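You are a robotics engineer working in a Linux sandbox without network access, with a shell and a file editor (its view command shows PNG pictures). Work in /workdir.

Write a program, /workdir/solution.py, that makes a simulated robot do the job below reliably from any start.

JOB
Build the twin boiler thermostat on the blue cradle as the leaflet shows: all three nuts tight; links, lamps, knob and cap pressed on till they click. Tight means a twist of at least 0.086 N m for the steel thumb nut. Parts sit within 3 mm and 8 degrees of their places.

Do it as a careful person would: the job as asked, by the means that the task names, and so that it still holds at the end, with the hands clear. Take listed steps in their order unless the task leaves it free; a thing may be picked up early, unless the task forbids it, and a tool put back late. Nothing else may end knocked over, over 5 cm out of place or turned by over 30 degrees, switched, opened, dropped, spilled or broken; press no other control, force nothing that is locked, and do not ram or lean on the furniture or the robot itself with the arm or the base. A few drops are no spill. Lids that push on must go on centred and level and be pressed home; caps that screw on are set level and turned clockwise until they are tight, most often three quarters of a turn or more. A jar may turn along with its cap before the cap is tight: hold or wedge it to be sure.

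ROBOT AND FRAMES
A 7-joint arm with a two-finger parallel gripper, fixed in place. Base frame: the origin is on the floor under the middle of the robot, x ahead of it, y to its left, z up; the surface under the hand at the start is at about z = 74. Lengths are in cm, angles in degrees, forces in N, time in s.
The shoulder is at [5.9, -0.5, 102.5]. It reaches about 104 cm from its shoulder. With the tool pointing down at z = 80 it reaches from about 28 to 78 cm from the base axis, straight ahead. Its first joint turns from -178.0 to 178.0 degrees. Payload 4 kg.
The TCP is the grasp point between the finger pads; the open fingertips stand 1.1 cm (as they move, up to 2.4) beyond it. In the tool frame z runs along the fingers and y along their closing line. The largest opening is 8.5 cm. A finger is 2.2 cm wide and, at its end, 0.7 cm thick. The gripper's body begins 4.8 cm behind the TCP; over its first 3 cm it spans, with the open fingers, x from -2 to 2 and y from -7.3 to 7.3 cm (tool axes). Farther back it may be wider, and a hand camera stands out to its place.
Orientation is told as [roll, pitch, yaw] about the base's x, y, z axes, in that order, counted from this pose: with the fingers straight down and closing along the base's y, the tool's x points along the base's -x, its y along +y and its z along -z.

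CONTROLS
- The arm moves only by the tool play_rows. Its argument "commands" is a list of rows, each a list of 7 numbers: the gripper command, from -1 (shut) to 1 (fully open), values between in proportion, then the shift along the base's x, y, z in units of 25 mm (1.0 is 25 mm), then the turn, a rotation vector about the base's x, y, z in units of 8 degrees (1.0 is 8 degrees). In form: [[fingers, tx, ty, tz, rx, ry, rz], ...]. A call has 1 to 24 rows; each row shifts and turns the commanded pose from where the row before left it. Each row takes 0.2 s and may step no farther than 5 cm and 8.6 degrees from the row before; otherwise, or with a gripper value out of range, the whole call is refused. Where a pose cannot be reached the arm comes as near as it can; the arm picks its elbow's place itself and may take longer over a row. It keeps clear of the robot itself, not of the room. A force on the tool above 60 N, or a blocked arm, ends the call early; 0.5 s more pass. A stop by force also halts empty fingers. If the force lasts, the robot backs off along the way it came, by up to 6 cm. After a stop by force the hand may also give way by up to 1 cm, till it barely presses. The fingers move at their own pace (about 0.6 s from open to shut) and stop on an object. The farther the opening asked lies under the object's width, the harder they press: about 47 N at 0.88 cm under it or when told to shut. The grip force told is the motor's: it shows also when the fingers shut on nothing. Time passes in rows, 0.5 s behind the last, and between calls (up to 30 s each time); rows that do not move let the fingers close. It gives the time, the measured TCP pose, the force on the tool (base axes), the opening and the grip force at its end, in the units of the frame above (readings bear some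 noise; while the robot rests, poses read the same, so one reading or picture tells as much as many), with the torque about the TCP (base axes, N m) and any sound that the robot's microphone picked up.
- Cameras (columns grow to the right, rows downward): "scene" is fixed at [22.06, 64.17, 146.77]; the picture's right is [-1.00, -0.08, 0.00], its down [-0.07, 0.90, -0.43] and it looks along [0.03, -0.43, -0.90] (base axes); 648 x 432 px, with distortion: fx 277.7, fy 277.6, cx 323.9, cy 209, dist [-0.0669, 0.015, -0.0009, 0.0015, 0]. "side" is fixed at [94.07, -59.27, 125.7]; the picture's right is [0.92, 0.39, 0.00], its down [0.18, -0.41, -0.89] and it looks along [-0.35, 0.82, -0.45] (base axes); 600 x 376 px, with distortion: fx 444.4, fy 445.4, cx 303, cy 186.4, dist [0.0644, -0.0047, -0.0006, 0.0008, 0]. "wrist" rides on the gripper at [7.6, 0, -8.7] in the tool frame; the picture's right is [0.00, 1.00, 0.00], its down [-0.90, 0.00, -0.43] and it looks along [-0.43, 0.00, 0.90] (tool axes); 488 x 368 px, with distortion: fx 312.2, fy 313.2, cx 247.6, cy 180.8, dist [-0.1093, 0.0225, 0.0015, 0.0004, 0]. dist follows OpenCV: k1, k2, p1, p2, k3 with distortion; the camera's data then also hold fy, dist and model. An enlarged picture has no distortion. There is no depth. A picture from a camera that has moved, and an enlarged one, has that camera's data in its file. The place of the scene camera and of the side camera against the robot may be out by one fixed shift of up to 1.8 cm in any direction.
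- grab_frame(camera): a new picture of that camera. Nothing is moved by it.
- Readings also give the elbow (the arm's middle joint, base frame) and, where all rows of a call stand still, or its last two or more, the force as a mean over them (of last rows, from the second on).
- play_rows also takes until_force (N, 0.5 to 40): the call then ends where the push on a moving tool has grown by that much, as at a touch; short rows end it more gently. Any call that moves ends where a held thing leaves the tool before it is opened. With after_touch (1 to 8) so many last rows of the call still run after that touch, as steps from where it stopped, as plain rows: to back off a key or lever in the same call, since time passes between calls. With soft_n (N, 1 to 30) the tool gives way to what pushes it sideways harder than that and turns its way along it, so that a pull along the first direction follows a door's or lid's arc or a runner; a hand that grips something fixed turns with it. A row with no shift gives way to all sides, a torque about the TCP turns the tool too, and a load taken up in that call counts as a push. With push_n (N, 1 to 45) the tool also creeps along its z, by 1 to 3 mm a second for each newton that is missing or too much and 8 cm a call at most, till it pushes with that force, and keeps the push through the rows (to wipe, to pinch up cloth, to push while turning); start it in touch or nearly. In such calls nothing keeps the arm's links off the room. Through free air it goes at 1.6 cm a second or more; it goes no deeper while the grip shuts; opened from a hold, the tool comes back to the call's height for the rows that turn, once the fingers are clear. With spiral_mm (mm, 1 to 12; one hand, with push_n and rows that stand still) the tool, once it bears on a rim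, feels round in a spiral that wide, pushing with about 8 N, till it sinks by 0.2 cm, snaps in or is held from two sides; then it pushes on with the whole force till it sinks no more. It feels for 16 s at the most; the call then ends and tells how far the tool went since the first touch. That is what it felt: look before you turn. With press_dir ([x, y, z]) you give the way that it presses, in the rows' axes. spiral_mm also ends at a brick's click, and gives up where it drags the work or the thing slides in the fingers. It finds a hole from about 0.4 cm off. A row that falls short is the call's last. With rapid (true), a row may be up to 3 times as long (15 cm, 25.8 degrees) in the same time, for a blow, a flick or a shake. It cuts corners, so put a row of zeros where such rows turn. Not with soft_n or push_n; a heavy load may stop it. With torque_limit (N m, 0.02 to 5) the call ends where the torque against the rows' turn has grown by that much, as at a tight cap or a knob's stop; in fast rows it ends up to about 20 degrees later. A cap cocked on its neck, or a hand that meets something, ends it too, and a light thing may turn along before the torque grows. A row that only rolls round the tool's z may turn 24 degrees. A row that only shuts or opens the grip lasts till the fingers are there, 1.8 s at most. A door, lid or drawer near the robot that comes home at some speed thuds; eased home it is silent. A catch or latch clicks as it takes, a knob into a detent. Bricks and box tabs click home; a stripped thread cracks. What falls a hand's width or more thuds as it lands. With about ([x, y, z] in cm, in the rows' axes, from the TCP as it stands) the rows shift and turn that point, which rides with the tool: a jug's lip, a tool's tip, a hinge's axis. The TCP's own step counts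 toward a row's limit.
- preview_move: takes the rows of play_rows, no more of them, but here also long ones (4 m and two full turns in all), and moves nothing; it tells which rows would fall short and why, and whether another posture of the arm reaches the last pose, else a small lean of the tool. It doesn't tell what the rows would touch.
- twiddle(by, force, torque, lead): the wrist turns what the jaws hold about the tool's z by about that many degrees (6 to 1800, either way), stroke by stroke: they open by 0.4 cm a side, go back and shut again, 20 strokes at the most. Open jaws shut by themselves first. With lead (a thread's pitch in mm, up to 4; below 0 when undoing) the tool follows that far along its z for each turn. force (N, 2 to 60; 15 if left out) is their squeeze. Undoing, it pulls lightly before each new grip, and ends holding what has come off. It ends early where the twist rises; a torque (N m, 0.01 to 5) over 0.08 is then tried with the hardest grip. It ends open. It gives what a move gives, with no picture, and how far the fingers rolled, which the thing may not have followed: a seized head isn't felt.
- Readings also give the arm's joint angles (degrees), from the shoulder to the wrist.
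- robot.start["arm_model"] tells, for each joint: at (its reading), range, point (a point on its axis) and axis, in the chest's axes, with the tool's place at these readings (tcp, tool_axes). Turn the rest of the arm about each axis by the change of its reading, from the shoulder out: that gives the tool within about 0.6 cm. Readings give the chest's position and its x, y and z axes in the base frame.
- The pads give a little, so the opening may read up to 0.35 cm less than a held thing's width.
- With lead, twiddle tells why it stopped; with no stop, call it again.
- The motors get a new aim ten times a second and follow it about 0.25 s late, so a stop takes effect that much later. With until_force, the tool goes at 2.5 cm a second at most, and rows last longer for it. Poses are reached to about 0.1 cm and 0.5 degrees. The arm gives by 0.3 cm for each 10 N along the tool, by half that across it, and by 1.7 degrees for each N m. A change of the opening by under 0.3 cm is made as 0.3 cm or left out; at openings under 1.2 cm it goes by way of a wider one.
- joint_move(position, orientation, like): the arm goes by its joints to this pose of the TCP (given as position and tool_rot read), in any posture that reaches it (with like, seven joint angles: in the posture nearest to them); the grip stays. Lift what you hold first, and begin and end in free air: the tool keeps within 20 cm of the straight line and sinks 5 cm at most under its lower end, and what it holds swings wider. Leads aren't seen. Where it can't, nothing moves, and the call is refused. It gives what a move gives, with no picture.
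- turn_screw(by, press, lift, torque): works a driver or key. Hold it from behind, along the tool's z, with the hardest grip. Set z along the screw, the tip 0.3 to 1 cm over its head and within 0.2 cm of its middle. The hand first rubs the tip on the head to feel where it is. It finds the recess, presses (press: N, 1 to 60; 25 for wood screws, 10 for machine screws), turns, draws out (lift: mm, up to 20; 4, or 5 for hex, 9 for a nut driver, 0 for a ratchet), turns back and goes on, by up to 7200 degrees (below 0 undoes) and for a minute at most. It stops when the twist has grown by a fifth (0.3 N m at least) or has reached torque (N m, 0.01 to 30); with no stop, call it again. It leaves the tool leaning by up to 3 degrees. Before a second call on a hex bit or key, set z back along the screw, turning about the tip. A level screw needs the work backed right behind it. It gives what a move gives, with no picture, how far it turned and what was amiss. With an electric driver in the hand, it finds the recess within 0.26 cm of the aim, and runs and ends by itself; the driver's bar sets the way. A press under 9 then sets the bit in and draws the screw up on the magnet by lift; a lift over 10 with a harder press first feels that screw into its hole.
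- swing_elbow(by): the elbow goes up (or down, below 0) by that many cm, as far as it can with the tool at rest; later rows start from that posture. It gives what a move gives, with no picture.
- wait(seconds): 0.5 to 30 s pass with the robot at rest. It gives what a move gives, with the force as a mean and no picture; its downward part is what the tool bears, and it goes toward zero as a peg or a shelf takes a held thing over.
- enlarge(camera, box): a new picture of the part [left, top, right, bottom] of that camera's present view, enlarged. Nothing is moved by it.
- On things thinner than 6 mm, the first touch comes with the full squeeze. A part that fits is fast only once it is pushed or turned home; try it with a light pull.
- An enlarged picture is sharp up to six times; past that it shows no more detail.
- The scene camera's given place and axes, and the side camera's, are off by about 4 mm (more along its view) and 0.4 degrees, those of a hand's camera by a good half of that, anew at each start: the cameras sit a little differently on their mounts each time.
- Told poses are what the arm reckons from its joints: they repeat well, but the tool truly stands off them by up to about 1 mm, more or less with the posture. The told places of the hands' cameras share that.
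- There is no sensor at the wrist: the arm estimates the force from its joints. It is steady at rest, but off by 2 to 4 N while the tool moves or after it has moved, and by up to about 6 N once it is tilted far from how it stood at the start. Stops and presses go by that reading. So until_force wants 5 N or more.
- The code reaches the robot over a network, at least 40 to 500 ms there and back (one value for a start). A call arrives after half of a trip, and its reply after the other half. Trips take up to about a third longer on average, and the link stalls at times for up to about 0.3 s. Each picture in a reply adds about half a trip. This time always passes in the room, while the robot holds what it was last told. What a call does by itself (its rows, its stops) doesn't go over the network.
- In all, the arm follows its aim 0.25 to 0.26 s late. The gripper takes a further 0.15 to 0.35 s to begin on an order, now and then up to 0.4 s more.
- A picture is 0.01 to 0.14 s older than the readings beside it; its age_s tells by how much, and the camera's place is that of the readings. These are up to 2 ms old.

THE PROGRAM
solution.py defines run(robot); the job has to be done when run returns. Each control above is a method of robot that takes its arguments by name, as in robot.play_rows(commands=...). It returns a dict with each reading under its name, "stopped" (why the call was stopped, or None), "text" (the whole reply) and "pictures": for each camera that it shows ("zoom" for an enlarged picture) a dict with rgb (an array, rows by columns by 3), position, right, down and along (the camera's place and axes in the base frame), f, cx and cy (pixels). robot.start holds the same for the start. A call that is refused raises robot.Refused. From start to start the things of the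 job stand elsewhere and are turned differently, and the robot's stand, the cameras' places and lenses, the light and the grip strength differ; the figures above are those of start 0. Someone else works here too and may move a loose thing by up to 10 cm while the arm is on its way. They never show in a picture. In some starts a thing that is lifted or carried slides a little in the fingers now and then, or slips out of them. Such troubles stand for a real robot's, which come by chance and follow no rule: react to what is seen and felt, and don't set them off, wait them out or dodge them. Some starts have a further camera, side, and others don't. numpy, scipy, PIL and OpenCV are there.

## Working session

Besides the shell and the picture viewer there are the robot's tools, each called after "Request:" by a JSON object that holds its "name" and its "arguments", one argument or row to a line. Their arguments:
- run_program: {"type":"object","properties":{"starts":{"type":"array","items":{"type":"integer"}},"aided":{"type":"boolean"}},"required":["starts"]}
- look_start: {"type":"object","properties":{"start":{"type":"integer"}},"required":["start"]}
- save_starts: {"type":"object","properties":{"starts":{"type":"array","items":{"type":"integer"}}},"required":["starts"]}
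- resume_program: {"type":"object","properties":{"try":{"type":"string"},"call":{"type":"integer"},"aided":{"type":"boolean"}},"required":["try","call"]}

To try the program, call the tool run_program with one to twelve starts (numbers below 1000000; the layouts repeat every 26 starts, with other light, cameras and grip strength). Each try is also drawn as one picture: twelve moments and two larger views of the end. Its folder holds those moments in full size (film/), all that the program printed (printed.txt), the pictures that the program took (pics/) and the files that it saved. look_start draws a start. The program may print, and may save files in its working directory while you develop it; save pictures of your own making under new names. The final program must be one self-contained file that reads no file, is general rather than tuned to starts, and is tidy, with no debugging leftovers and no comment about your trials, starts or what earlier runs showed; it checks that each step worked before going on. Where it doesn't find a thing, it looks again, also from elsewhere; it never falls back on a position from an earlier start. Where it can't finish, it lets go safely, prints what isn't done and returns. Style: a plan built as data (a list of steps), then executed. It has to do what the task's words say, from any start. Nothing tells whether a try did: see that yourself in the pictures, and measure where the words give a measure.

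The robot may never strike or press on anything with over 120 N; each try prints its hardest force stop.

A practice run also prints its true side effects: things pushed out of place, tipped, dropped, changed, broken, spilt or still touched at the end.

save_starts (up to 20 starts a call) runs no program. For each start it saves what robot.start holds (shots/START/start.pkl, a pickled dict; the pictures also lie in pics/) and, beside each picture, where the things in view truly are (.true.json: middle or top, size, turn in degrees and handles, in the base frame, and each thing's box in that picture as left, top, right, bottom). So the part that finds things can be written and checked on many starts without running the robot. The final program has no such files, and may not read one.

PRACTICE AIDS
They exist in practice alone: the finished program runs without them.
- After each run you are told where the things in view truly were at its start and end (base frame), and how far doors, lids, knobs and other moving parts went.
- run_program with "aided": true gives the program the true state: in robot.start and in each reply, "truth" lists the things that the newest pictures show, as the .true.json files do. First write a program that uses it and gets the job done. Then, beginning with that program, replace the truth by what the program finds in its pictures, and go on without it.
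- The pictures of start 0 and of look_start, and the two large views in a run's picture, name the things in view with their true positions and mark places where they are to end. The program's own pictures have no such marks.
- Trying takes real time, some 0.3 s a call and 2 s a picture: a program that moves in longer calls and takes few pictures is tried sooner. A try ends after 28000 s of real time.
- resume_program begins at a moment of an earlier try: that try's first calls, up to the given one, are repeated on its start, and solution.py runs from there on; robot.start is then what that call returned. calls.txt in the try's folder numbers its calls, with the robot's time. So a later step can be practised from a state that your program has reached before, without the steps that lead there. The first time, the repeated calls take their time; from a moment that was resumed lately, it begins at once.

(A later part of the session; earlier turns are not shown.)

```bash
cd /workdir && cat src/b2_kinds.py src/c1_vision.py
```

```text
# A pinch closes along an axis of the thing, at that width, on a face or a line. The face is the
# ranges of x, y and z that the pads may touch. Without an axis it closes from any side.
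Pinch = namedtuple("Pinch", "axis width face")


def pinch(axis, width, xs=0.0, ys=0.0, zs=0.0):
    return Pinch(axis, width, np.array([r if np.ndim(r) else (-r, r) for r in (xs, ys, zs)], float))


def thermostat_pinches(stem):
    return [pinch(Y, 4.25, xs=1.5, zs=(0.2, 2.6)), pinch(X, 3.4, ys=1.9, zs=(0.2, 2.1)), stem]


# The fold is how often a thing looks the same in a turn about its z; a round thing has 0.
# Decks are the heights on it at which other things may lie. A dial is round, but keeps its turn.
# A reversible thing is the same upside down.
Kind = namedtuple("Kind", "count fold pinches decks dial reversible", defaults=[(), (), False, False])
KINDS = {
    "bench": Kind(1, 1, decks=[0.0]), "cradle": Kind(1, 2, decks=[0.8, 6.2]), "tray": Kind(1, 2, decks=[0.4]),
    "rack": Kind(1, 1, decks=[6.18]), "leaflet": Kind(1, 1),
    "hood": Kind(1, 1, [pinch(Y, 5.8, xs=10, zs=(0, 5.6))], [5.6]),
    "plate": Kind(1, 2, [pinch(Y, 5.78, xs=10, zs=(0, 0.97))], [0.97]),
    "control": Kind(1, 2, thermostat_pinches(pinch(None, 0.6, zs=(3.5, 5.9))), [2.6]),
    "limiter": Kind(1, 2, thermostat_pinches(pinch(None, 1.0, zs=(2.6, 5.4))), [2.6]),
    "bar": Kind(1, 2, [pinch(Y, 2.0, xs=4.4, zs=(0, 0.79))], [0.79], reversible=True),
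    "sleeve": Kind(2, 6, [pinch(Y, 1.72, xs=0.5, zs=(5.2, 6.05)), pinch(None, 1.18, zs=(0.2, 5.2))]),
    "knob": Kind(1, 0, [pinch(None, 2.38, zs=(0.25, 1.77)), pinch(None, 3.6, zs=(0, 0.25))], dial=True),
    "link": Kind(2, 2, [pinch(Y, 2.6, xs=0.55, zs=(0, 1.47)), pinch(X, 1.11, ys=1.3, zs=(0, 1.47))], [1.53]),
    "terminal": Kind(2, 2, [pinch(Y, 3.61, xs=0.6, zs=(0.1, 1.7)), pinch(X, 1.42, ys=1.7, zs=(0.1, 1.7))], [1.8]),
    "gland": Kind(2, 1, [pinch(Y, 2.98, xs=0.15, zs=(0, 2.0)), pinch(X, 2.7, (0.7, 0.7), 0.4, (0.6, 1.4))],
                  [2.0], reversible=True),
    "green lamp": Kind(1, 0, [pinch(None, 1.49, zs=(0.1, 1.19))]),
    "red lamp": Kind(1, 0, [pinch(None, 1.49, zs=(0.1, 1.19))]),
    "cap": Kind(1, 0, [pinch(None, 1.77, zs=(0, 1.66))]),
    "nut": Kind(3, 0, [pinch(None, 1.58, zs=(0.04, 0.94))], reversible=True),
}
RACK_HOLES = {"green lamp": [(-12, 6.18)], "red lamp": [(-8, 6.18)], "sleeve": [(-3.6, 0.98), (0.8, 0.98)],
              "control": [(5.8, 6.18), (11.6, 6.18)], "limiter": [(5.8, 6.18), (11.6, 6.18)]}


class Thing:
    def __init__(self, name, at):
        self.name, self.kind, self.shape, self.pose = name, KINDS[name], SHAPES[name], at
        self.built_in = self.examined = self.turned = False
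        self.shunned, self.put_down, self.dragged_from = [], [], []

    @property
    def middle(self):
        return apply(self.pose, self.shape.middle)

    @property
    def decks(self):
        """The heights at which something may lie on this thing; a small, loose one bears nothing."""
        return [self.pose[2, 3] + z for z in self.kind.decks if self.built_in or self.shape.radius > 8]


def bodies(things, without=()):
    """The shapes and poses of what stands on the bench, which is always the first of the things."""
    return [(thing.shape, thing.pose) for thing in things[1:] if thing not in without]


def inland(points, things):
    """How far points lie inside the edges of the bench."""
    bench = things[0]
    points = apply(inv(bench.pose), points)
    return np.minimum(points - bench.shape.low, bench.shape.high - points)[..., :2].min(-1)


@functools.lru_cache(maxsize=None)
def mass_centre(name):
    solids = SHAPES[name].solids
    return np.average([s.points.mean(0) for s in solids], 0, [ConvexHull(s.points).volume for s in solids])


Rest = namedtuple("Rest", "pose steadiness")


def same_side_up(name, A, B):
    fold = KINDS[name].fold or 72
    return max(apply(turn(Z, 360 * k / fold), A[2, :3]) @ B[2, :3] for k in range(fold)) > 0.985


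@functools.lru_cache(maxsize=None)
def rests(name):
    """The ways a thing lies on a level top, each with the angle by which it must lean to fall."""
    kind, hull, centre = KINDS[name], ConvexHull(SHAPES[name].points), mass_centre(name)
    found = []
    for plane in sorted(hull.equations, key=lambda plane: plane[2]):
        up = -plane[:3]
        T = shift(z=-plane[3]) @ spun(np.eye(4), swing(up, Z), np.zeros(3))
        if any(same_side_up(name, T, rest.pose) for rest in found):
            continue
        points, (x, y, z) = apply(T, hull.points), apply(T, centre)
        foot = points[points[:, 2] < 0.03, :2].astype(np.float32)
        steadiness = np.degrees(np.arctan2(cv2.pointPolygonTest(cv2.convexHull(foot), (x, y), True), z))
        if steadiness > 5 and (up[2] > -0.1 or not kind.reversible):
            found.append(Rest(T if kind.fold else like(name, T, T), steadiness))
    return found if kind.pinches else found[:1]


@functools.lru_cache(maxsize=None)
def twins(name):
    """The turns about its z that make no difference to a thing."""
    count = 1 if KINDS[name].dial else KINDS[name].fold or 24
    return np.array([turn(Z, 360 * k / count) for k in range(count)])


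def like(name, T, model):
    """Of the poses that look like T, the one that is turned most like the model.

    A round thing that lies on its side has its y level.
    """
    if KINDS[name].reversible and T[2, 2] < -0.2:
        T = T @ shift(z=SHAPES[name].high[2]) @ turn(X, 180)
    fold, x = KINDS[name].fold, T[:3, :3].T @ model[:3, :2]
    spin = heading([x[0, 0] + x[1, 1], x[1, 0] - x[0, 1]] if fold or abs(T[2, 2]) > 0.7 else T[2, :2])
    return T @ turn(Z, spin - wrap(spin, 360 / fold) if fold else spin)


def lowest(shape, T):
    return apply(T, shape.points)[:, 2].min()


def levelled(name, T, things):
    """T laid exactly as the thing rests, if it nearly lies so on the bench or on another thing."""
    shape = SHAPES[name]
    middle = apply(T, shape.middle)
    ups = [apply(turn(Z, a), up) for up in [Z] + [rest.pose[2, :3] for rest in rests(name)]
           for a in np.arange(0, 360, 360 / (KINDS[name].fold or 360))]
    up = T[:3, :3] @ max(ups, key=lambda up: up @ T[2, :3])
    flat = spun(T, swing(up, Z), middle)
    for dock in (t.pose @ shift(x, 0, z) for t in things if t.name == "rack" for x, z in RACK_HOLES.get(name, ())):
        if distance(dock, T) < 1 and T[2, 2] > 0.997:
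            return moved(flat, (dock[2, 3] - flat[2, 3]) * Z)
    levels = [TABLE] + [z for t in things[1:] for z in t.decks
                        if (np.abs(apply(inv(t.pose), middle)) < t.shape.high)[:2].all()]
    drops = [z - level for level in levels for z in (lowest(shape, flat), flat[2, 3])[:1 + (flat[2, 2] > 0.999)]]
    drop = min(drops, key=abs)
    return moved(flat, -drop * Z) if abs(drop) < 0.5 and angle(up, Z) < 2 + 3 / shape.radius else None
# ---------------------------------------------------------------------------------------------
# Pictures, and fitting shapes to their edges
# ---------------------------------------------------------------------------------------------
# A colour runs from a pale to a deep tint, each the logarithm of red and of blue over green,
# and has a range of log brightness.
COLOURS = {
    "bench": ((-0.1, -0.17), (-0.25, -0.3), 3.7, 5.2), "blue": ((-0.15, 0.15), (-0.55, 0.45), 3.5, 5.1),
    "navy": ((-0.03, 0.27), (-0.55, 0.8), 3.5, 5.3), "red": ((0.6, -0.14), (1.6, -0.33), 3.6, 5.1),
    "wood": ((0.25, -0.36), (0.38, -0.6), 3.8, 5.3), "white": ((0, 0), (0.05, -0.05), 4.7, 5.6),
    "steel": ((0, 0), (0.1, -0.03), 4.3, 5.6), "dark": ((-0.02, -0.02), (0.02, 0), 3.5, 4.9),
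    "black": ((0.03, -0.03), (0.35, -0.08), 2.5, 4.2), "brass": ((0.06, -0.45), (0.2, -1.2), 3.6, 5.4),
    "copper": ((0.25, -0.33), (0.5, -0.6), 3.9, 5.2), "pink": ((0.28, 0.03), (0.58, 0.12), 4.1, 5.3),
    "cream": ((0.04, -0.17), (0.1, -0.3), 4.5, 5.5), "brown": ((0.22, -0.18), (0.55, -0.38), 3.7, 5.0),
    "orange": ((0.48, -0.52), (0.9, -1.15), 3.7, 5.2), "green": ((-0.48, -0.42), (-1.7, -1.07), 3.8, 5.4),
}
USUAL_BENCH = (-0.17, -0.26)


def tones(rgb):
    red, green, blue = np.moveaxis(np.log(rgb + np.float32(8)), -1, 0)
    return np.stack([red - green, blue - green, (red + green + blue) / 3], -1)


def colour_cast(rgb):
    """How far the bench's green is off its usual tone."""
    pixels = tones(rgb).reshape(-1, 3)
    off = pixels[pixels[:, 2] > 4.2, :2] - USUAL_BENCH
    near = np.linalg.norm(off, axis=1) < 0.15
    return np.median(off[near], axis=0) if near.sum() > 1000 else np.zeros(2)


class Sight:
    """A picture without distortion, with the pose of its camera (right, down, along)."""

    def __init__(self, picture, camera, cover=(), cast=(0, 0)):
        self.rgb = picture["rgb"]
        self.tones = tones(cv2.GaussianBlur(self.rgb.astype(np.float32), (0, 0), 0.7)) - np.float32([*cast, 0])
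        self.f, self.centre = picture["f"], np.array([picture["cx"], picture["cy"]])
        self.size = np.array(self.rgb.shape[1::-1])
        self.camera, self.cover = camera, list(cover)
        self.matrix = np.array([[self.f, 0, picture["cx"]], [0, self.f, picture["cy"]], [0, 0, 1]]) @ inv(camera)[:3]
        self.layers = {}
        self.open = np.ones(self.rgb.shape[:2], bool)
        for shape, T in self.cover:
            self.open &= ~grown(silhouette(self, shape.solids, T), 3)
        self.unexplained = self.open.astype(np.float32)

    @property
    def eye(self):
        return self.camera[:3, 3]

    def depth(self, points):
        return (np.asarray(points) - self.eye) @ self.camera[:3, 2]

    def project(self, points):
        points = np.asarray(points)
        if not points.size:
            return points[..., :2]
        return cv2.perspectiveTransform(points.reshape(1, -1, 3), self.matrix).reshape(*points.shape[:-1], 2)

    def shows(self, points, border=2):
        pixels = self.project(points)
        return ((pixels >= border) & (pixels < self.size - 1 - border)).all(-1)

    def rays(self, pixels):
        flat = (np.asarray(pixels, float) - self.centre) / self.f
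        return np.concatenate([flat, np.ones_like(flat[..., :1])], -1) @ self.camera[:3, :3].T

    def on_level(self, pixels, z):
        rays = self.rays(pixels)
        return self.eye + rays * ((z - self.eye[2]) / np.minimum(rays[..., 2], -1e-3))[..., None]

    def likeness(self, colour):
        """How like that colour each pixel is, from 0 to 1."""
        if colour not in self.layers:
            pale, deep, darkest, brightest = map(np.float32, COLOURS[colour])
            tint, light = self.tones[..., :2] - pale, self.tones[..., 2]
            nearest = (tint @ (deep - pale) / norm(deep - pale) ** 2).clip(0, 1)[..., None] * (deep - pale)
            slack = 0.04 + 0.09 * np.linalg.norm(pale + nearest, axis=-1)
            misfit = ((tint - nearest) ** 2).sum(-1) / slack ** 2 + ((light - light.clip(darkest, brightest)) / 0.15) ** 2
            glare = (light > 5.35) * (colour in ("brass", "copper", "cream"))
            if colour == "black":
                glare = (light < 4.9) & ((self.tones[..., :2] ** 2).sum(-1) < 0.01)
            self.layers[colour] = np.maximum(1 / (1 + (misfit / 3) ** 3), 0.55 * glare).astype(np.float32)
        return self.layers[colour]

    def read(self, layer, points):
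        """A layer's values where rows of points show; zero outside the picture."""
        return cv2.remap(layer, self.project(points.astype(np.float32)), None, cv2.INTER_LINEAR)

    def evidence(self, colour):
        """What speaks for (above 0) or against something new of that colour at each pixel."""
        return self.unexplained * (self.likeness(colour) - np.float32(0.35))

    def gradients(self, level):
        """Colour gradients as (cos, sin) of the doubled angle times the squared strength."""
        if level not in self.layers:
            image = self.rgb.astype(np.float32)
            for _ in range(level):
                image = cv2.pyrDown(image)
            image = cv2.GaussianBlur(image, (0, 0), 0.6 if level else 1.0)
            scale = 1 / np.sqrt(cv2.GaussianBlur(image, (0, 0), 4) + 15)
            gx, gy = (cv2.Scharr(image, -1, *d) * scale / 32 for d in ((1, 0), (0, 1)))
            self.layers[level] = np.dstack([(gx * gx - gy * gy).sum(2), 2 * (gx * gy).sum(2)])
        return self.layers[level]

    def edge_strength(self, pixels, normals, level):
        """The strength (0 to 1) of an edge across each normal, at rows of pixels, one for each normal."""
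        found = cv2.remap(self.gradients(level), (pixels / 2 ** level).astype(np.float32), None, cv2.INTER_LINEAR)
        nx, ny = normals.T.astype(np.float32)
        across = found[..., 0] * (nx * nx - ny * ny) + found[..., 1] * (2 * nx * ny)
        strength = np.sqrt(np.maximum(2 * across - np.hypot(found[..., 0], found[..., 1]), 0))
        return strength / (strength + 0.35)

    def nearest_edges(self, pixels, normals, width, level):
        """The offset (pixels) along each normal of the likeliest edge, and its strength."""
        steps = np.arange(-int(2 * width) - 1, int(2 * width) + 2)
        line = self.edge_strength(pixels + 2 ** level * steps[:, None, None] * normals, normals, level).T
        left, mid, right, steps = line[:, :-2], line[:, 1:-1], line[:, 2:], steps[1:-1]
        worth = np.where((mid >= left) & (mid > right), mid * np.exp(-0.5 * (steps / width) ** 2), 0)
        rows, best = np.arange(len(mid)), worth.argmax(1)
        left, mid, right = left[rows, best], mid[rows, best], right[rows, best]
        fine = np.clip(0.5 * (left - right) / np.minimum(left - 2 * mid + right, -1e-6), -0.5, 0.5)
        return (steps[best] + fine) * 2 ** level, np.where(worth[rows, best] > 0, mid, 0)


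def unhidden(points, sight, others):
    seen = sight.shows(points)
    for shape, T in list(others) + sight.cover:
        if seen.any():
            seen[seen] = ~shape.hides(T, points[seen], sight.eye)
    return seen


Outline = namedtuple("Outline", "points pixels normals slopes weight")


def outline(shape, T, sight, others=(), count=500):
    """Points on the visible edges; slopes tell how a point's shift moves it along its normal."""
    a, b, n1, n2 = shape.edges.transpose(1, 0, 2)
    to_eye = apply(inv(T), sight.eye) - a
    front1, front2 = (n1 * to_eye).sum(1) > 0, (n2 * to_eye).sum(1) > 0
    weight = np.where(front1 != front2, shape.rim_weight, shape.face_weight * front1)
    edge = np.flatnonzero(weight)
    a, b = apply(T, a[edge]), apply(T, b[edge])
    span = sight.project(b) - sight.project(a)
    length = np.minimum(np.linalg.norm(span, axis=1), 3000)
    ends = np.cumsum(length)
    marks = np.arange(1.0, ends[-1], np.clip(ends[-1] / (2 * count), 2.5, 12))
    k = np.searchsorted(ends, marks)
    share = 1 - (ends[k] - marks) / length[k]
    points = a[k] + share[:, None] * (b - a)[k]
    seen = unhidden(points, sight, [(shape, T)] + list(others))
    k, points = k[seen], points[seen]
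    pixels, normals = sight.project(points), unit(span[k]) @ [[0, 1], [-1, 0]]
    slopes = np.c_[sight.f * normals, -(normals * (pixels - sight.centre)).sum(1)]
    slopes = slopes @ sight.camera[:3, :3].T / sight.depth(points)[:, None]
    return Outline(points, pixels, normals, slopes, weight[edge[k]])


def surface(shape, T, sight, others=()):
    """Points (own frame) spread over what shows of a shape, and their colours; also the share that shows."""
    points, normals, colours = shape.skin
    facing = (unit(apply(inv(T), sight.eye) - points) * normals).sum(1) * (0.7 + 0.3 * normals @ T[2, :3])
    facing = facing > np.arange(len(points)) % 10 / 10 + 0.05
    points, colours = points[facing], colours[facing]
    seen = unhidden(apply(T, points), sight, [(shape, T)] + list(others))
    return points[seen], colours[seen], seen.mean()


def colour_match(sight, points, colours):
    """The sum of the likenesses, for each row of points."""
    return sum(sight.read(sight.likeness(c), points[:, colours == c]).sum(1) for c in set(colours))


# How far a pose may be off: shifts (cm) along the axes, then turns (degrees) about them.
Leeway = namedtuple("Leeway", "sigma axes", defaults=[np.eye(3)])
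Fit = namedtuple("Fit", "pose quality support shown")


def search_pose(shape, T, sights, leeway, others=(), rounds=5):
    """Finds the pose roughly, by drawing poses and narrowing in on those that match best."""
    dice, sigma, pivot = np.random.default_rng(1), np.array(leeway.sigma, float), apply(T, shape.middle)
    mean, spread = np.zeros(6), np.eye(6)
    for _ in range(rounds):
        now = stepped(T, mean * sigma, leeway.axes, pivot)[0]
        views = [(s, outline(shape, now, s, others, 150), *surface(shape, now, s, others)[:2]) for s in sights]
        views = [view for view in views if len(view[1].points) > 5 and len(view[2]) > 5]
        if not views:
            break
        for _ in range(2):
            draws = dice.multivariate_normal(mean, spread, 200)
            poses = stepped(T, draws * sigma, leeway.axes, pivot)
            edges, colour = 0, 0
            for sight, rim, points, colours in views:
                pixels = sight.project(apply(poses @ inv(now), rim.points))
                blur = min(np.median(pixels.std(0)) / 2, np.ptp(rim.pixels, axis=0).min() / 12)
                level = int(np.log2(np.clip(blur, 1, 8)))
                edges += sight.edge_strength(pixels, rim.normals, level) @ rim.weight
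                colour += colour_match(sight, apply(poses, points), colours)
            worth = (edges / sum(v[1].weight.sum() for v in views) + colour / sum(len(v[2]) for v in views)
                     - 0.004 * (draws ** 2).sum(1))
            best = draws[np.argsort(-worth)[:20]]
            spread = 0.7 * (best - mean).T @ (best - mean) / len(best) + 0.15 * spread
            mean = best.mean(0)
    return stepped(T, mean * sigma, leeway.axes, pivot)[0]


def fit_pose(shape, T, sights, leeway, others=(), start=None):
    """Settles the pose on the nearest edges, within the leeway about T; it may start from elsewhere.

    The shape may show a little larger or smaller than it is, which makes a seventh unknown.
    """
    pivot, prior = apply(T, shape.middle), np.diag(1 / np.r_[leeway.sigma, 0.02 / shape.radius] ** 2)
    now = T if start is None else start
    for width in (4, 3, 2, 2, 1.5):
        rows = []
        middle = apply(now, shape.middle)
        for sight in sights:
            rim = outline(shape, now, sight, others)
            if len(rim.points) > 5:
                scale = sight.f / sight.depth(middle)
                level = int(width * scale > 150)
                offsets, strength = sight.nearest_edges(rim.pixels, rim.normals, width, level)
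                blur = np.hypot(0.3 * width * 2 ** level, 0.008 * scale)
                arms = rim.points - middle
                slopes = np.c_[rim.slopes @ leeway.axes, np.radians(np.cross(arms, rim.slopes)) @ leeway.axes,
                               (arms * rim.slopes).sum(1)]
                rows.append(np.c_[slopes / blur, offsets / blur, strength, rim.weight])
        if not rows:
            return Fit(T, 0.0, 0.0, 0.0)
        slopes, (offsets, strength, weight) = np.vstack(rows)[:, :7], np.vstack(rows)[:, 7:].T
        gone = np.r_[(middle - pivot) @ leeway.axes, turn_between(T, now) @ leeway.axes, 0]
        trust = strength ** 2 * weight * min(1, 60 / weight.sum())
        step = np.zeros(7)
        for _ in range(5):
            weighted = slopes.T * trust / (1 + ((offsets - slopes @ step) / 1.5) ** 2) ** 2
            step = np.linalg.solve(weighted @ slopes + prior, weighted @ offsets - prior @ gone)
        now = stepped(now, step[:6], leeway.axes, middle)[0]
    support = weight @ (np.minimum(strength / 0.5, 1) / (1 + ((offsets - slopes @ step) / 2) ** 4)) / weight.sum()
    faces = [(s, *surface(shape, now, s, others)) for s in sights]
    colour = sum(np.sum(colour_match(s, apply(now, p)[None], c)) for s, p, c, _ in faces)
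    colour /= max(sum(len(face[1]) for face in faces), 1)
    return Fit(now, float(np.sqrt(support * colour)), support, max(face[3] for face in faces))


def find_pose(shape, T, sights, leeway, others=()):
    return fit_pose(shape, T, sights, leeway, others, search_pose(shape, T, sights, leeway, others))


def camera_error(shots):
    """The hand camera's true pose in its told frame, from where pictures show the open pads."""
    sights = [Sight(picture, inv(tool) @ camera_pose(picture)) for picture, tool in shots]
    seen = find_pose(Shape(pads(OPEN)), np.eye(4), sights, Leeway([0.25, 0.25, 0.3, 0.1, 0.03, 0.15]))
    return inv(sights[0].camera) @ inv(seen.pose) @ sights[0].camera
```

```bash
cd /workdir && cat src/c2_finding.py src/d_arm.py
```

```text
# ---------------------------------------------------------------------------------------------
# Finding things in a set of pictures
# ---------------------------------------------------------------------------------------------
FOUND = 0.33         # the least quality of a match that is taken for the thing
CLEAR = 0.6          # the quality that leaves no doubt
BENCH_SIDE = 45      # the bearing at which the bench stands, roughly
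LYING = ("control", "limiter", "sleeve")


def find_bench(sights):
    """The bench, from the light strips along its front edge and its two ends."""
    step, half = 0.4, SHAPES["bench"].high[0] - 0.6
    xs, ys = np.arange(-100, 100, step), np.arange(15, 80, step)
    grid, span = np.dstack([*np.meshgrid(xs, ys), np.zeros((len(ys), len(xs)))]), round(2 * half / step)

    def ridges(light):
        return np.nan_to_num(light - np.maximum(np.roll(light, 3, 0), np.roll(light, -3, 0))).clip(0).mean(1)

    options = []
    for yaw in range(BENCH_SIDE - 105, BENCH_SIDE - 75):
        T = shift(z=TABLE) @ turn(Z, yaw)
        seen = sum(s.read(s.open.astype(np.float32), apply(T, grid)) for s in sights)
        light = sum(s.read(s.tones[..., 2] * s.open, apply(T, grid)) for s in sights) / np.where(seen > 0.9, seen, np.nan)
        front, ends = ridges(light), ridges(light.T)
        ends = ends[:-span] + ends[span:]
        options.append((front.max() + ends.max(), T @ shift(xs[ends.argmax()] + half, ys[front.argmax()] - 0.6)))
    return Thing("bench", max(options, key=lambda option: option[0])[1])


def silhouette(sight, solids, T):
    mask = np.zeros(sight.size[::-1], np.uint8)
    for solid in solids:
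        points = apply(T, solid.points)
        if sight.depth(points).min() > 0.5:
            cv2.fillConvexPoly(mask, cv2.convexHull(sight.project(points).round().astype(np.int32)), 1)
    return mask


def grown(mask, pixels):
    return cv2.dilate(mask, np.ones((2 * pixels + 1,) * 2, np.uint8)) > 0


def fringe(sight, thing):
    """By how many pixels a thing's outline may be off."""
    return int(np.clip(0.12 * sight.f / max(sight.depth(thing.middle), 5), 2, 8))


def strike_off(sight, things):
    """Marks the pixels that things account for, the lower solids first, but not what lies on them."""
    solids = [(thing, solid) for thing in things for solid in thing.shape.solids if solid.colour != "bench"]
    for thing, solid in sorted(solids, key=lambda pair: apply(pair[0].pose, pair[1].points)[:, 2].max()):
        mask = silhouette(sight, [solid], thing.pose)
        if mask.any():
            if thing.built_in and thing.decks and solid is thing.shape.solids[0]:
                sight.unexplained[sight.open & (mask > 0)] = 1
            mask = grown(mask, fringe(sight, thing))
            sight.unexplained[mask & (sight.likeness(solid.colour) > 0.3) if thing.decks else mask] = 0


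@functools.lru_cache(maxsize=None)
def plan_view(name, k):
    """A resting thing from above, about the middle of its main colour: pose, points, colours and a ring round it."""
    shape, T = SHAPES[name], rests(name)[k].pose
    points, normals, colours = shape.skin
    eye = np.array([3.0, -8.0, 45.0])
    points = apply(T, points)
    share = (colours[:, None] == colours).mean(1)
    seen = (unit(eye - points) * (normals @ T[:3, :3].T)).sum(1) * share / share.max() > np.arange(len(points)) % 20 / 20
    seen = np.flatnonzero(seen & ~shape.hides(T, points, eye) & (points[:, 2] < 12))[:50]
    points, colours = points[seen], colours[seen]
    main = shape.solids[0].colour if shape.solids[0].colour in colours else colours[0]
    anchor = points[colours == main].mean(0) * [1, 1, 0]
    corners = apply(T, shape.points)
    corners = corners[corners[:, 2] < 12]
    corners = corners[cv2.convexHull(corners[:, :2].astype(np.float32), returnPoints=False).ravel()]
    corners = np.vstack([corners, corners[:1]])
    way = np.r_[0, np.linalg.norm(np.diff(corners[:, :2], axis=0), axis=1).cumsum()]
    ring = np.array([np.interp(np.linspace(0, way[-1], 30, endpoint=False), way, c) for c in corners.T]).T
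    ring += unit(np.cross(np.roll(ring, -1, axis=0) - np.roll(ring, 1, axis=0), Z)) * (0.3 + 0.04 * shape.radius)
    return moved(T, -anchor), points - anchor, colours, main, ring[~shape.hides(T, ring, eye)] - anchor


def spots(sights, colour, z, size, step):
    """Places at height z where the pictures show patches of a colour that are about that size."""
    found = []
    for sight in sights:
        blur = 0.5 * size * sight.f / (sight.eye[2] - z)
        patches = cv2.blur(sight.likeness(colour) * sight.unexplained, (int(3 * blur) + 1,) * 2)
        skip = int(blur / 4) + 1
        found.append(sight.on_level(np.argwhere(patches[::skip, ::skip] > 0.25)[:, ::-1] * skip, z))
    found = np.concatenate(found)
    found = found[np.unique((found[:, :2] / step).round() @ [1, 1e4], return_index=True)[1]]
    return found[np.linalg.norm((found - SHOULDER)[:, :2], axis=1) < 105][:30000]


def hunches(name, sights, things, fallen, near):
    """Rough poses at which the pictures show a thing's colours: a few for each of the likeliest places."""
    shape, kind = SHAPES[name], KINDS[name]
    decks = [(z, t) for t in (things if kind.pinches else things[:1]) for z in t.decks]
    poses, scores = [], []
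    for k in range(1, len(rests(name))) if fallen else range(1 + (name in LYING)):
        rest, points, colours, main, ring = plan_view(name, k)
        key, step = points[colours == main], max(0.25, shape.radius / 10)
        layers = [{c: s.evidence(c) for c in {*colours}} for s in sights]
        strange = [s.unexplained * (1 - s.likeness("bench")) for s in sights]

        def score(seeds, yaw):
            inside, outside = (np.float32(seeds)[:, None] + np.float32(apply(turn(Z, yaw), p)) for p in (points, ring))
            total, views = np.zeros(len(seeds)), np.ones(len(seeds))
            for s, layer, odd in zip(sights, layers, strange):
                k = s.shows(seeds, -s.f * shape.radius / 40)
                if k.any():
                    total[k] += sum(s.read(layer[c], inside[k][:, colours == c]).sum(1) for c in layer) / len(points)
                    total[k] -= (0.7 * s.read(layer[main], outside[k]).clip(0) + 0.3 * s.read(odd, outside[k])).mean(1)
                    views[k] += s.read(s.unexplained, inside[k]).mean(1)
            return total / np.sqrt(views)

        seeds = []
        for level, deck in decks:
            found = spots(sights, main, level + key[:, 2].mean(), key[:, :2].std(0).min(), step) * [1, 1, 0] + level * Z
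            seeds.append(found[deck.shape.distance(apply(inv(deck.pose), found)) < 0.2])
        seeds = np.concatenate(seeds)
        for t in things if kind.pinches else ():
            seeds = seeds[t.shape.distance(apply(inv(t.pose), seeds + 0.15 * Z)) > 0]
        seeds = seeds if near is None else seeds[np.linalg.norm((seeds - near)[:, :2], axis=1) < shape.radius + 1]
        period = 360 if abs(rest[2, 2]) < 0.99 or not kind.pinches else 360 / kind.fold if kind.fold else 1
        yaws = [yaw for yaw in np.arange(0, period, 8 if shape.radius > 8 else 20)
                if len(seeds) and (kind.pinches or abs(wrap(yaw + 90 - BENCH_SIDE)) < 70)]
        if len(seeds) > 400:
            seeds = seeds[np.argsort(-np.maximum.reduce([score(seeds, yaw) for yaw in yaws[::2]]))[:400]]
        for yaw in yaws:
            worth = score(seeds, yaw)
            for i in np.argsort(-worth)[:40]:
                if worth[i] > -0.05:
                    poses.append(moved(turn(Z, yaw) @ rest, seeds[i]))
                    scores.append(worth[i])
    poses = np.array([poses[i] for i in np.argsort(scores)[::-1]]).reshape(-1, 4, 4)
    places = apply(poses, shape.middle[None])[:, 0] / min(shape.radius, 6)
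    looks = np.c_[poses[:, :3, 2], poses[:, 2, :2] ** 2, poses[:, :3, 0] * (kind.fold == 1)]
    chosen = []
    for i, most in zip(spaced(places, 0.9, 4), (7, 2, 2, 1)):
        here = np.linalg.norm(places - places[i], axis=1) < 0.45
        chosen += list(poses[here][spaced(looks[here], 0.7, most)])
    docked = [rack.pose @ shift(x, 0, z) @ turn(Z, yaw) for rack in things if rack.name == "rack"
              for x, z in RACK_HOLES.get(name, ()) for yaw in (range(0, 360 // kind.fold, 45) if kind.fold else [0])]
    return chosen + [T for T in docked if not fallen and any(
        s.read(s.evidence(shape.solids[0].colour), apply(T, shape.skin[0])[None]).clip(0).mean() > 0.02 for s in sights)]


def best_views(shape, T, sights, most=3):
    """The sharpest pictures of a thing, one from each place."""
    points = apply(T, shape.skin[0][:60])[None]
    worth = [s.read(s.open.astype(np.float32), points).mean() ** 2 * s.f / s.depth(points[0]).mean() for s in sights]
    ranked = [sights[i] for i in np.argsort(worth)[::-1] if worth[i] > 0.1 * max(worth)]
    return [ranked[i] for i in spaced(np.array([s.eye for s in ranked]), 1, most)]


def standing_out(thing, sights):
    """Near 1 where a thing covers something new, and has the bench or known things all round it."""
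    inside, around = [], []
    for sight in sights:
        mask = silhouette(sight, thing.shape.solids, thing.pose)
        core, near, far = (grown(mask, k * fringe(sight, thing)) for k in range(3))
        inside.append(sight.unexplained[core & sight.open])
        around.append(np.maximum(sight.likeness("bench"), 1 - sight.unexplained)[far & ~near & sight.open])
    inside, around = np.concatenate(inside), np.concatenate(around)
    return float(np.sqrt(inside.mean() * around.mean())) if len(inside) and len(around) else 0.0


def find(name, sights, things, fallen=False, near=None):
    """The best matches for a kind of thing among what the known things leave unexplained.

    A thing that may have fallen is sought on any of its sides, and failing that, at a slant.
    """
    shape, kind = SHAPES[name], KINDS[name]
    widest = [s for s in sights if not any(o.f < s.f and norm(o.eye - s.eye) < 1 for o in sights)]
    guesses = [T for way in {False, fallen} for T in hunches(name, widest, things, way, near)]
    reach, matches = 0.3 + shape.radius / 10, []
    for lean in [6 if name in LYING[:2] else 1.0 if kind.pinches else 0.1] + [20] * (fallen and bool(kind.pinches)):
        if any(fit.quality > CLEAR for fit in matches):
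            break
        for T in guesses:
            views, spin = best_views(shape, T, sights), 12 if kind.fold or T[2, 2] < 0.9 else 0.01
            leeway = Leeway([reach, reach, min(0.15 + lean / 12, 0.8), lean, lean, spin])
            fit = find_pose(shape, T, views, leeway, bodies(things))
            if fit.quality > 0.2:
                worth = standing_out(Thing(name, fit.pose), views) * (1 - lean // 20 / 10)
                matches.append(fit._replace(quality=fit.quality * worth))
    return sorted(matches, key=lambda fit: -fit.quality)
# ---------------------------------------------------------------------------------------------
# The arm
# ---------------------------------------------------------------------------------------------
UPPER_ARM, FOREARM, HAND = 42.08, 31.44, 30.95
SHOULDER = np.array([6.0, 0.0, 102.5])
DOWN = turn(Y, 180)
OPEN = 8.5
STILL = np.zeros(6)


class Trouble(Exception):
    """Something did not go as it should; the step may be tried again."""


def camera_pose(picture):
    axes = np.array([picture["right"], picture["down"], picture["along"]]).T
    return pose(Rotation.from_matrix(axes).as_matrix(), picture["position"])


def tool_pose(reply):
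    return pose(Rotation.from_euler("xyz", reply["tool_rot"], degrees=True).as_matrix(), reply["position"]) @ DOWN


def posture(T):
    """The arm's posture, with the elbow straight above, for one tool pose or for many.

    It gives the wrist's distance from the shoulder, the forearm's heading and pitch, and the
    three angles of the wrist.
    """
    x, y, z = np.moveaxis(T[..., :3, 3] - HAND * T[..., :3, 2] - SHOULDER, -1, 0)
    pan, span = np.arctan2(y, x), np.sqrt(x * x + y * y + z * z)
    bend = np.arccos(np.clip((span ** 2 + FOREARM ** 2 - UPPER_ARM ** 2) / (2 * span * FOREARM), -1, 1))
    pitch = np.arctan2(np.hypot(x, y), z) + bend
    outward = np.cos(pan)[..., None] * T[..., 0, :3] + np.sin(pan)[..., None] * T[..., 1, :3]
    side = np.cos(pan)[..., None] * T[..., 1, :3] - np.sin(pan)[..., None] * T[..., 0, :3]
    under = np.cos(pitch)[..., None] * outward - np.sin(pitch)[..., None] * T[..., 2, :3]
    along = np.sin(pitch)[..., None] * outward + np.cos(pitch)[..., None] * T[..., 2, :3]
    angles = [pan, pitch, np.arctan2(side[..., 2], under[..., 2]), np.arccos(np.clip(along[..., 2], -1, 1)),
              np.arctan2(-along[..., 1], along[..., 0])]
    return span, np.degrees(np.stack(angles, -1))


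def orientation(angles):
    pan, pitch, roll, bend, spin = angles
    return (turn(Z, pan) @ turn(Y, pitch) @ turn(Z, roll) @ turn(Y, bend) @ turn(Z, spin + 180))[:3, :3]


def strain(T):
    """Zero for easy postures, rising toward the arm's limits, and infinite beyond them."""
    span, angles = posture(T)
    roll, bend, spin = np.moveaxis(np.abs(angles[..., 2:]), -1, 0)
    nearness = np.stack([(span - 69) / 4.1, (36 - span) / 6, (roll - 60) / 60, (30 - bend) / 20,
                         (bend - 100) / 12, (spin - 135) / 30]).clip(0)
    return np.where(nearness.max(0) > 1, np.inf, (nearness ** 2).sum(0))


def supple(T, slack):
    """Whether the wrist's joints keep off their ends, but for that many degrees."""
    _, bend, spin = np.abs(posture(T)[1][2:])
    return bend < 112 + slack and spin < 165 + slack


class Arm:
    """Moves the tool along poses, and keeps the last readings."""

    def __init__(self, robot):
        self.robot, self.reply = robot, robot.start
        self.aim, self.opening, self.clicked = self.tool, OPEN, False

    @property
    def tool(self):
        return tool_pose(self.reply)

    @property
    def width(self):
        return self.reply["width"]

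    def call(self, control, **arguments):
        self.reply = getattr(self.robot, control)(**arguments)
        sounds = " ".join(line for line in self.reply["text"].splitlines() if line.startswith("heard"))
        self.clicked |= "snap" in sounds or "click" in sounds
        return self.reply

    def play(self, rows, openings=None, **options):
        """Plays rows of (shift, rotation vector), and tells why they were stopped, if they were."""
        fingers = np.clip(2 * np.array(openings or [self.opening] * len(rows)) / OPEN - 1, -1, 1)
        commands = np.c_[fingers, np.array(rows) / [2.5, 2.5, 2.5, 8, 8, 8]].tolist()
        for first in range(0, len(commands), 24):
            if self.call("play_rows", commands=commands[first:first + 24], **options)["stopped"]:
                self.aim = self.tool
                break
        return self.reply["stopped"]

    def follow(self, poses, stride=3.5, **options):
        rows = []
        for T in poses:
            leg = np.r_[T[:3, 3] - self.aim[:3, 3], turn_between(self.aim, T)]
            count = int(max(norm(leg[:3]) / stride, norm(leg[3:]) / 8)) + 1
            rows += [leg / count] * count
            self.aim = T
        stopped = self.play(rows, **options)
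        if not options:
            # The aim follows the readings, but for a share of what friction in the joints explains.
            lack, twist = self.aim[:3, 3] - self.tool[:3, 3], turn_between(self.tool, self.aim)
            self.aim = moved(spun(self.tool, twist * 0.3 / max(norm(twist), 0.45), self.tool[:3, 3]),
                             lack * 0.06 / max(norm(lack), 0.09))
        return stopped

    def grip(self, opening):
        opening = float(np.clip(opening, 0, OPEN))
        if opening != self.opening:
            self.opening = opening
            self.play([STILL] * 2)

    def unwind(self):
        """Brings the elbow back to the top, with the tool staying where it is."""
        pan, _, roll, bend, _ = posture(self.tool)[1]
        yaw = self.reply["tool_rot"][2]
        try:
            self.call("joint_move", position=self.reply["position"], orientation=self.reply["tool_rot"],
                      like=[pan, 30, 0, 90, roll, bend, wrap(yaw + 180 - pan)])
        except self.robot.Refused:
            pass
        self.aim = self.tool

    def ease_off(self):
        """Rises till the hand hardly bears on anything."""
        for _ in range(6):
            if self.reply["wrist_force"][2] > 5:
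                self.play([np.r_[0, 0, 0.028 * self.reply["wrist_force"][2], 0, 0, 0]])
        self.aim = self.tool

    def feel_in(self, width):
        """Feels round for the hole under a held thing and pushes it in; tells if the hole was felt."""
        self.play([STILL] * 3, push_n=12, spiral_mm=10 * width, press_dir=[0, 0, -1])
        guided = "two sides" in self.reply["text"]
        self.ease_off()
        return guided

    def drag(self, motions):
        """Comes down on what is just below, and takes it through level motions under a light push."""
        push = dict(push_n=8, press_dir=[0, 0, -1])
        if self.follow([moved(self.aim, -2 * Z)], 0.2, until_force=7):
            self.play([STILL] * 2, **push)
            self.follow([M @ self.aim for M in motions], 0.7, **push)
        self.aim = self.tool

    def push_home(self, depth, force):
        """Comes down by about that depth and pushes straight and ever harder, up to that force, till it clicks."""
        floor = self.tool[2, 3] - depth - 0.5
        self.follow([moved(self.aim, (floor - self.aim[2, 3]) * Z)], 0.2, until_force=10)
        for _ in range(14):
            *side, push = self.reply["wrist_force"]
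            relief = 0.015 * unit(side) * max(norm(side) - 4, 0)
            if (self.clicked or push > force or self.tool[2, 3] < floor
                    or self.play([np.r_[relief, -min(0.03 * (force + 5 - push), 0.45), 0, 0, 0]])):
                break
        self.ease_off()

    def spin(self, width, sweep, strokes):
        """Turns a nut clockwise with so light a grip that the pads slip once it is tight."""
        roll = np.r_[0, 0, 0, 0, 0, sweep / 5]
        self.opening = width + 0.7
        self.play(([STILL] + [-roll] * 5 + [STILL] + [roll] * 5) * strokes,
                  ([width - 0.3] * 6 + [self.opening] * 6) * strokes)

    def tighten(self, sweep, torque, pitch):
        """Turns a nut on by a short stroke, and tells if the twist has reached that torque."""
        self.call("twiddle", by=sweep, force=15, torque=torque, lead=10 * pitch)
        self.aim = self.tool
        return "rose to the torque" in self.reply["text"]


class Eye:
    """The camera on the hand."""

    def __init__(self, arm):
        self.arm, self.lens = arm, arm.robot.start["pictures"]["wrist"]
        self.mount = inv(arm.tool) @ camera_pose(self.lens)
        self.error, self.cast = np.eye(4), np.zeros(2)

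    def shoot(self, box=(0, 0, 1, 1)):
        """A picture of a part of the view, given in shares of its width and height."""
        box = np.round(np.tile(self.lens["rgb"].shape[1::-1], 2) * box).astype(int)
        picture = self.arm.robot.enlarge(camera="wrist", box=box.tolist())["pictures"]["zoom"]
        return picture, self.arm.tool, self.arm.width

    def develop(self, shot, hold=None):
        picture, tool, width = shot
        cover = [(hand_shape(round(width, 1), with_wrist=False), tool)]
        cover += [(hold.thing.shape, tool @ inv(hold.grip))] if hold else []
        return Sight(picture, camera_pose(picture) @ self.error, cover, self.cast)

    def calibrate(self, shots):
        self.error = camera_error([(picture, tool) for picture, tool, _ in shots[:4]])
        self.cast = colour_cast(np.concatenate([picture["rgb"] for picture, _, _ in shots]))

    def look_at(self, shape, T, hold=None, margin=1.0):
        """An enlarged picture of a shape."""
        seen = apply(inv(self.arm.tool @ self.mount @ self.error) @ T, shape.points)
        flat = seen[:, :2] / seen[:, 2:].clip(2)
        flat = flat / (1 + 0.1 * (flat ** 2).sum(1, keepdims=True).clip(0, 1))
        size = np.array(self.lens["rgb"].shape[1::-1])
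        shares = ((self.lens["f"] * flat + [self.lens["cx"], self.lens["cy"]]) / size).clip(0, 1)
        half = np.clip((np.ptp(shares, axis=0) / 2 + margin * self.lens["f"] / seen[:, 2].mean() / size).max(), 0.12, 0.5)
        centre = ((shares.min(0) + shares.max(0)) / 2).clip(half, 1 - half)
        return self.develop(self.shoot(np.r_[centre - half, centre + half]), hold)

    def viewpoint(self, bearing, radius, height, lean):
        """The tool pose that has the camera there, leaning outward from straight down."""
        R = turn(Z, bearing + 180) @ turn(Y, angle(self.mount[:3, 2], Z) + lean) @ DOWN
        camera = apply(turn(Z, bearing), [radius, 0, 0]) + [*SHOULDER[:2], height]
        return moved(R, camera - apply(R, self.mount[:3, 3]))
```

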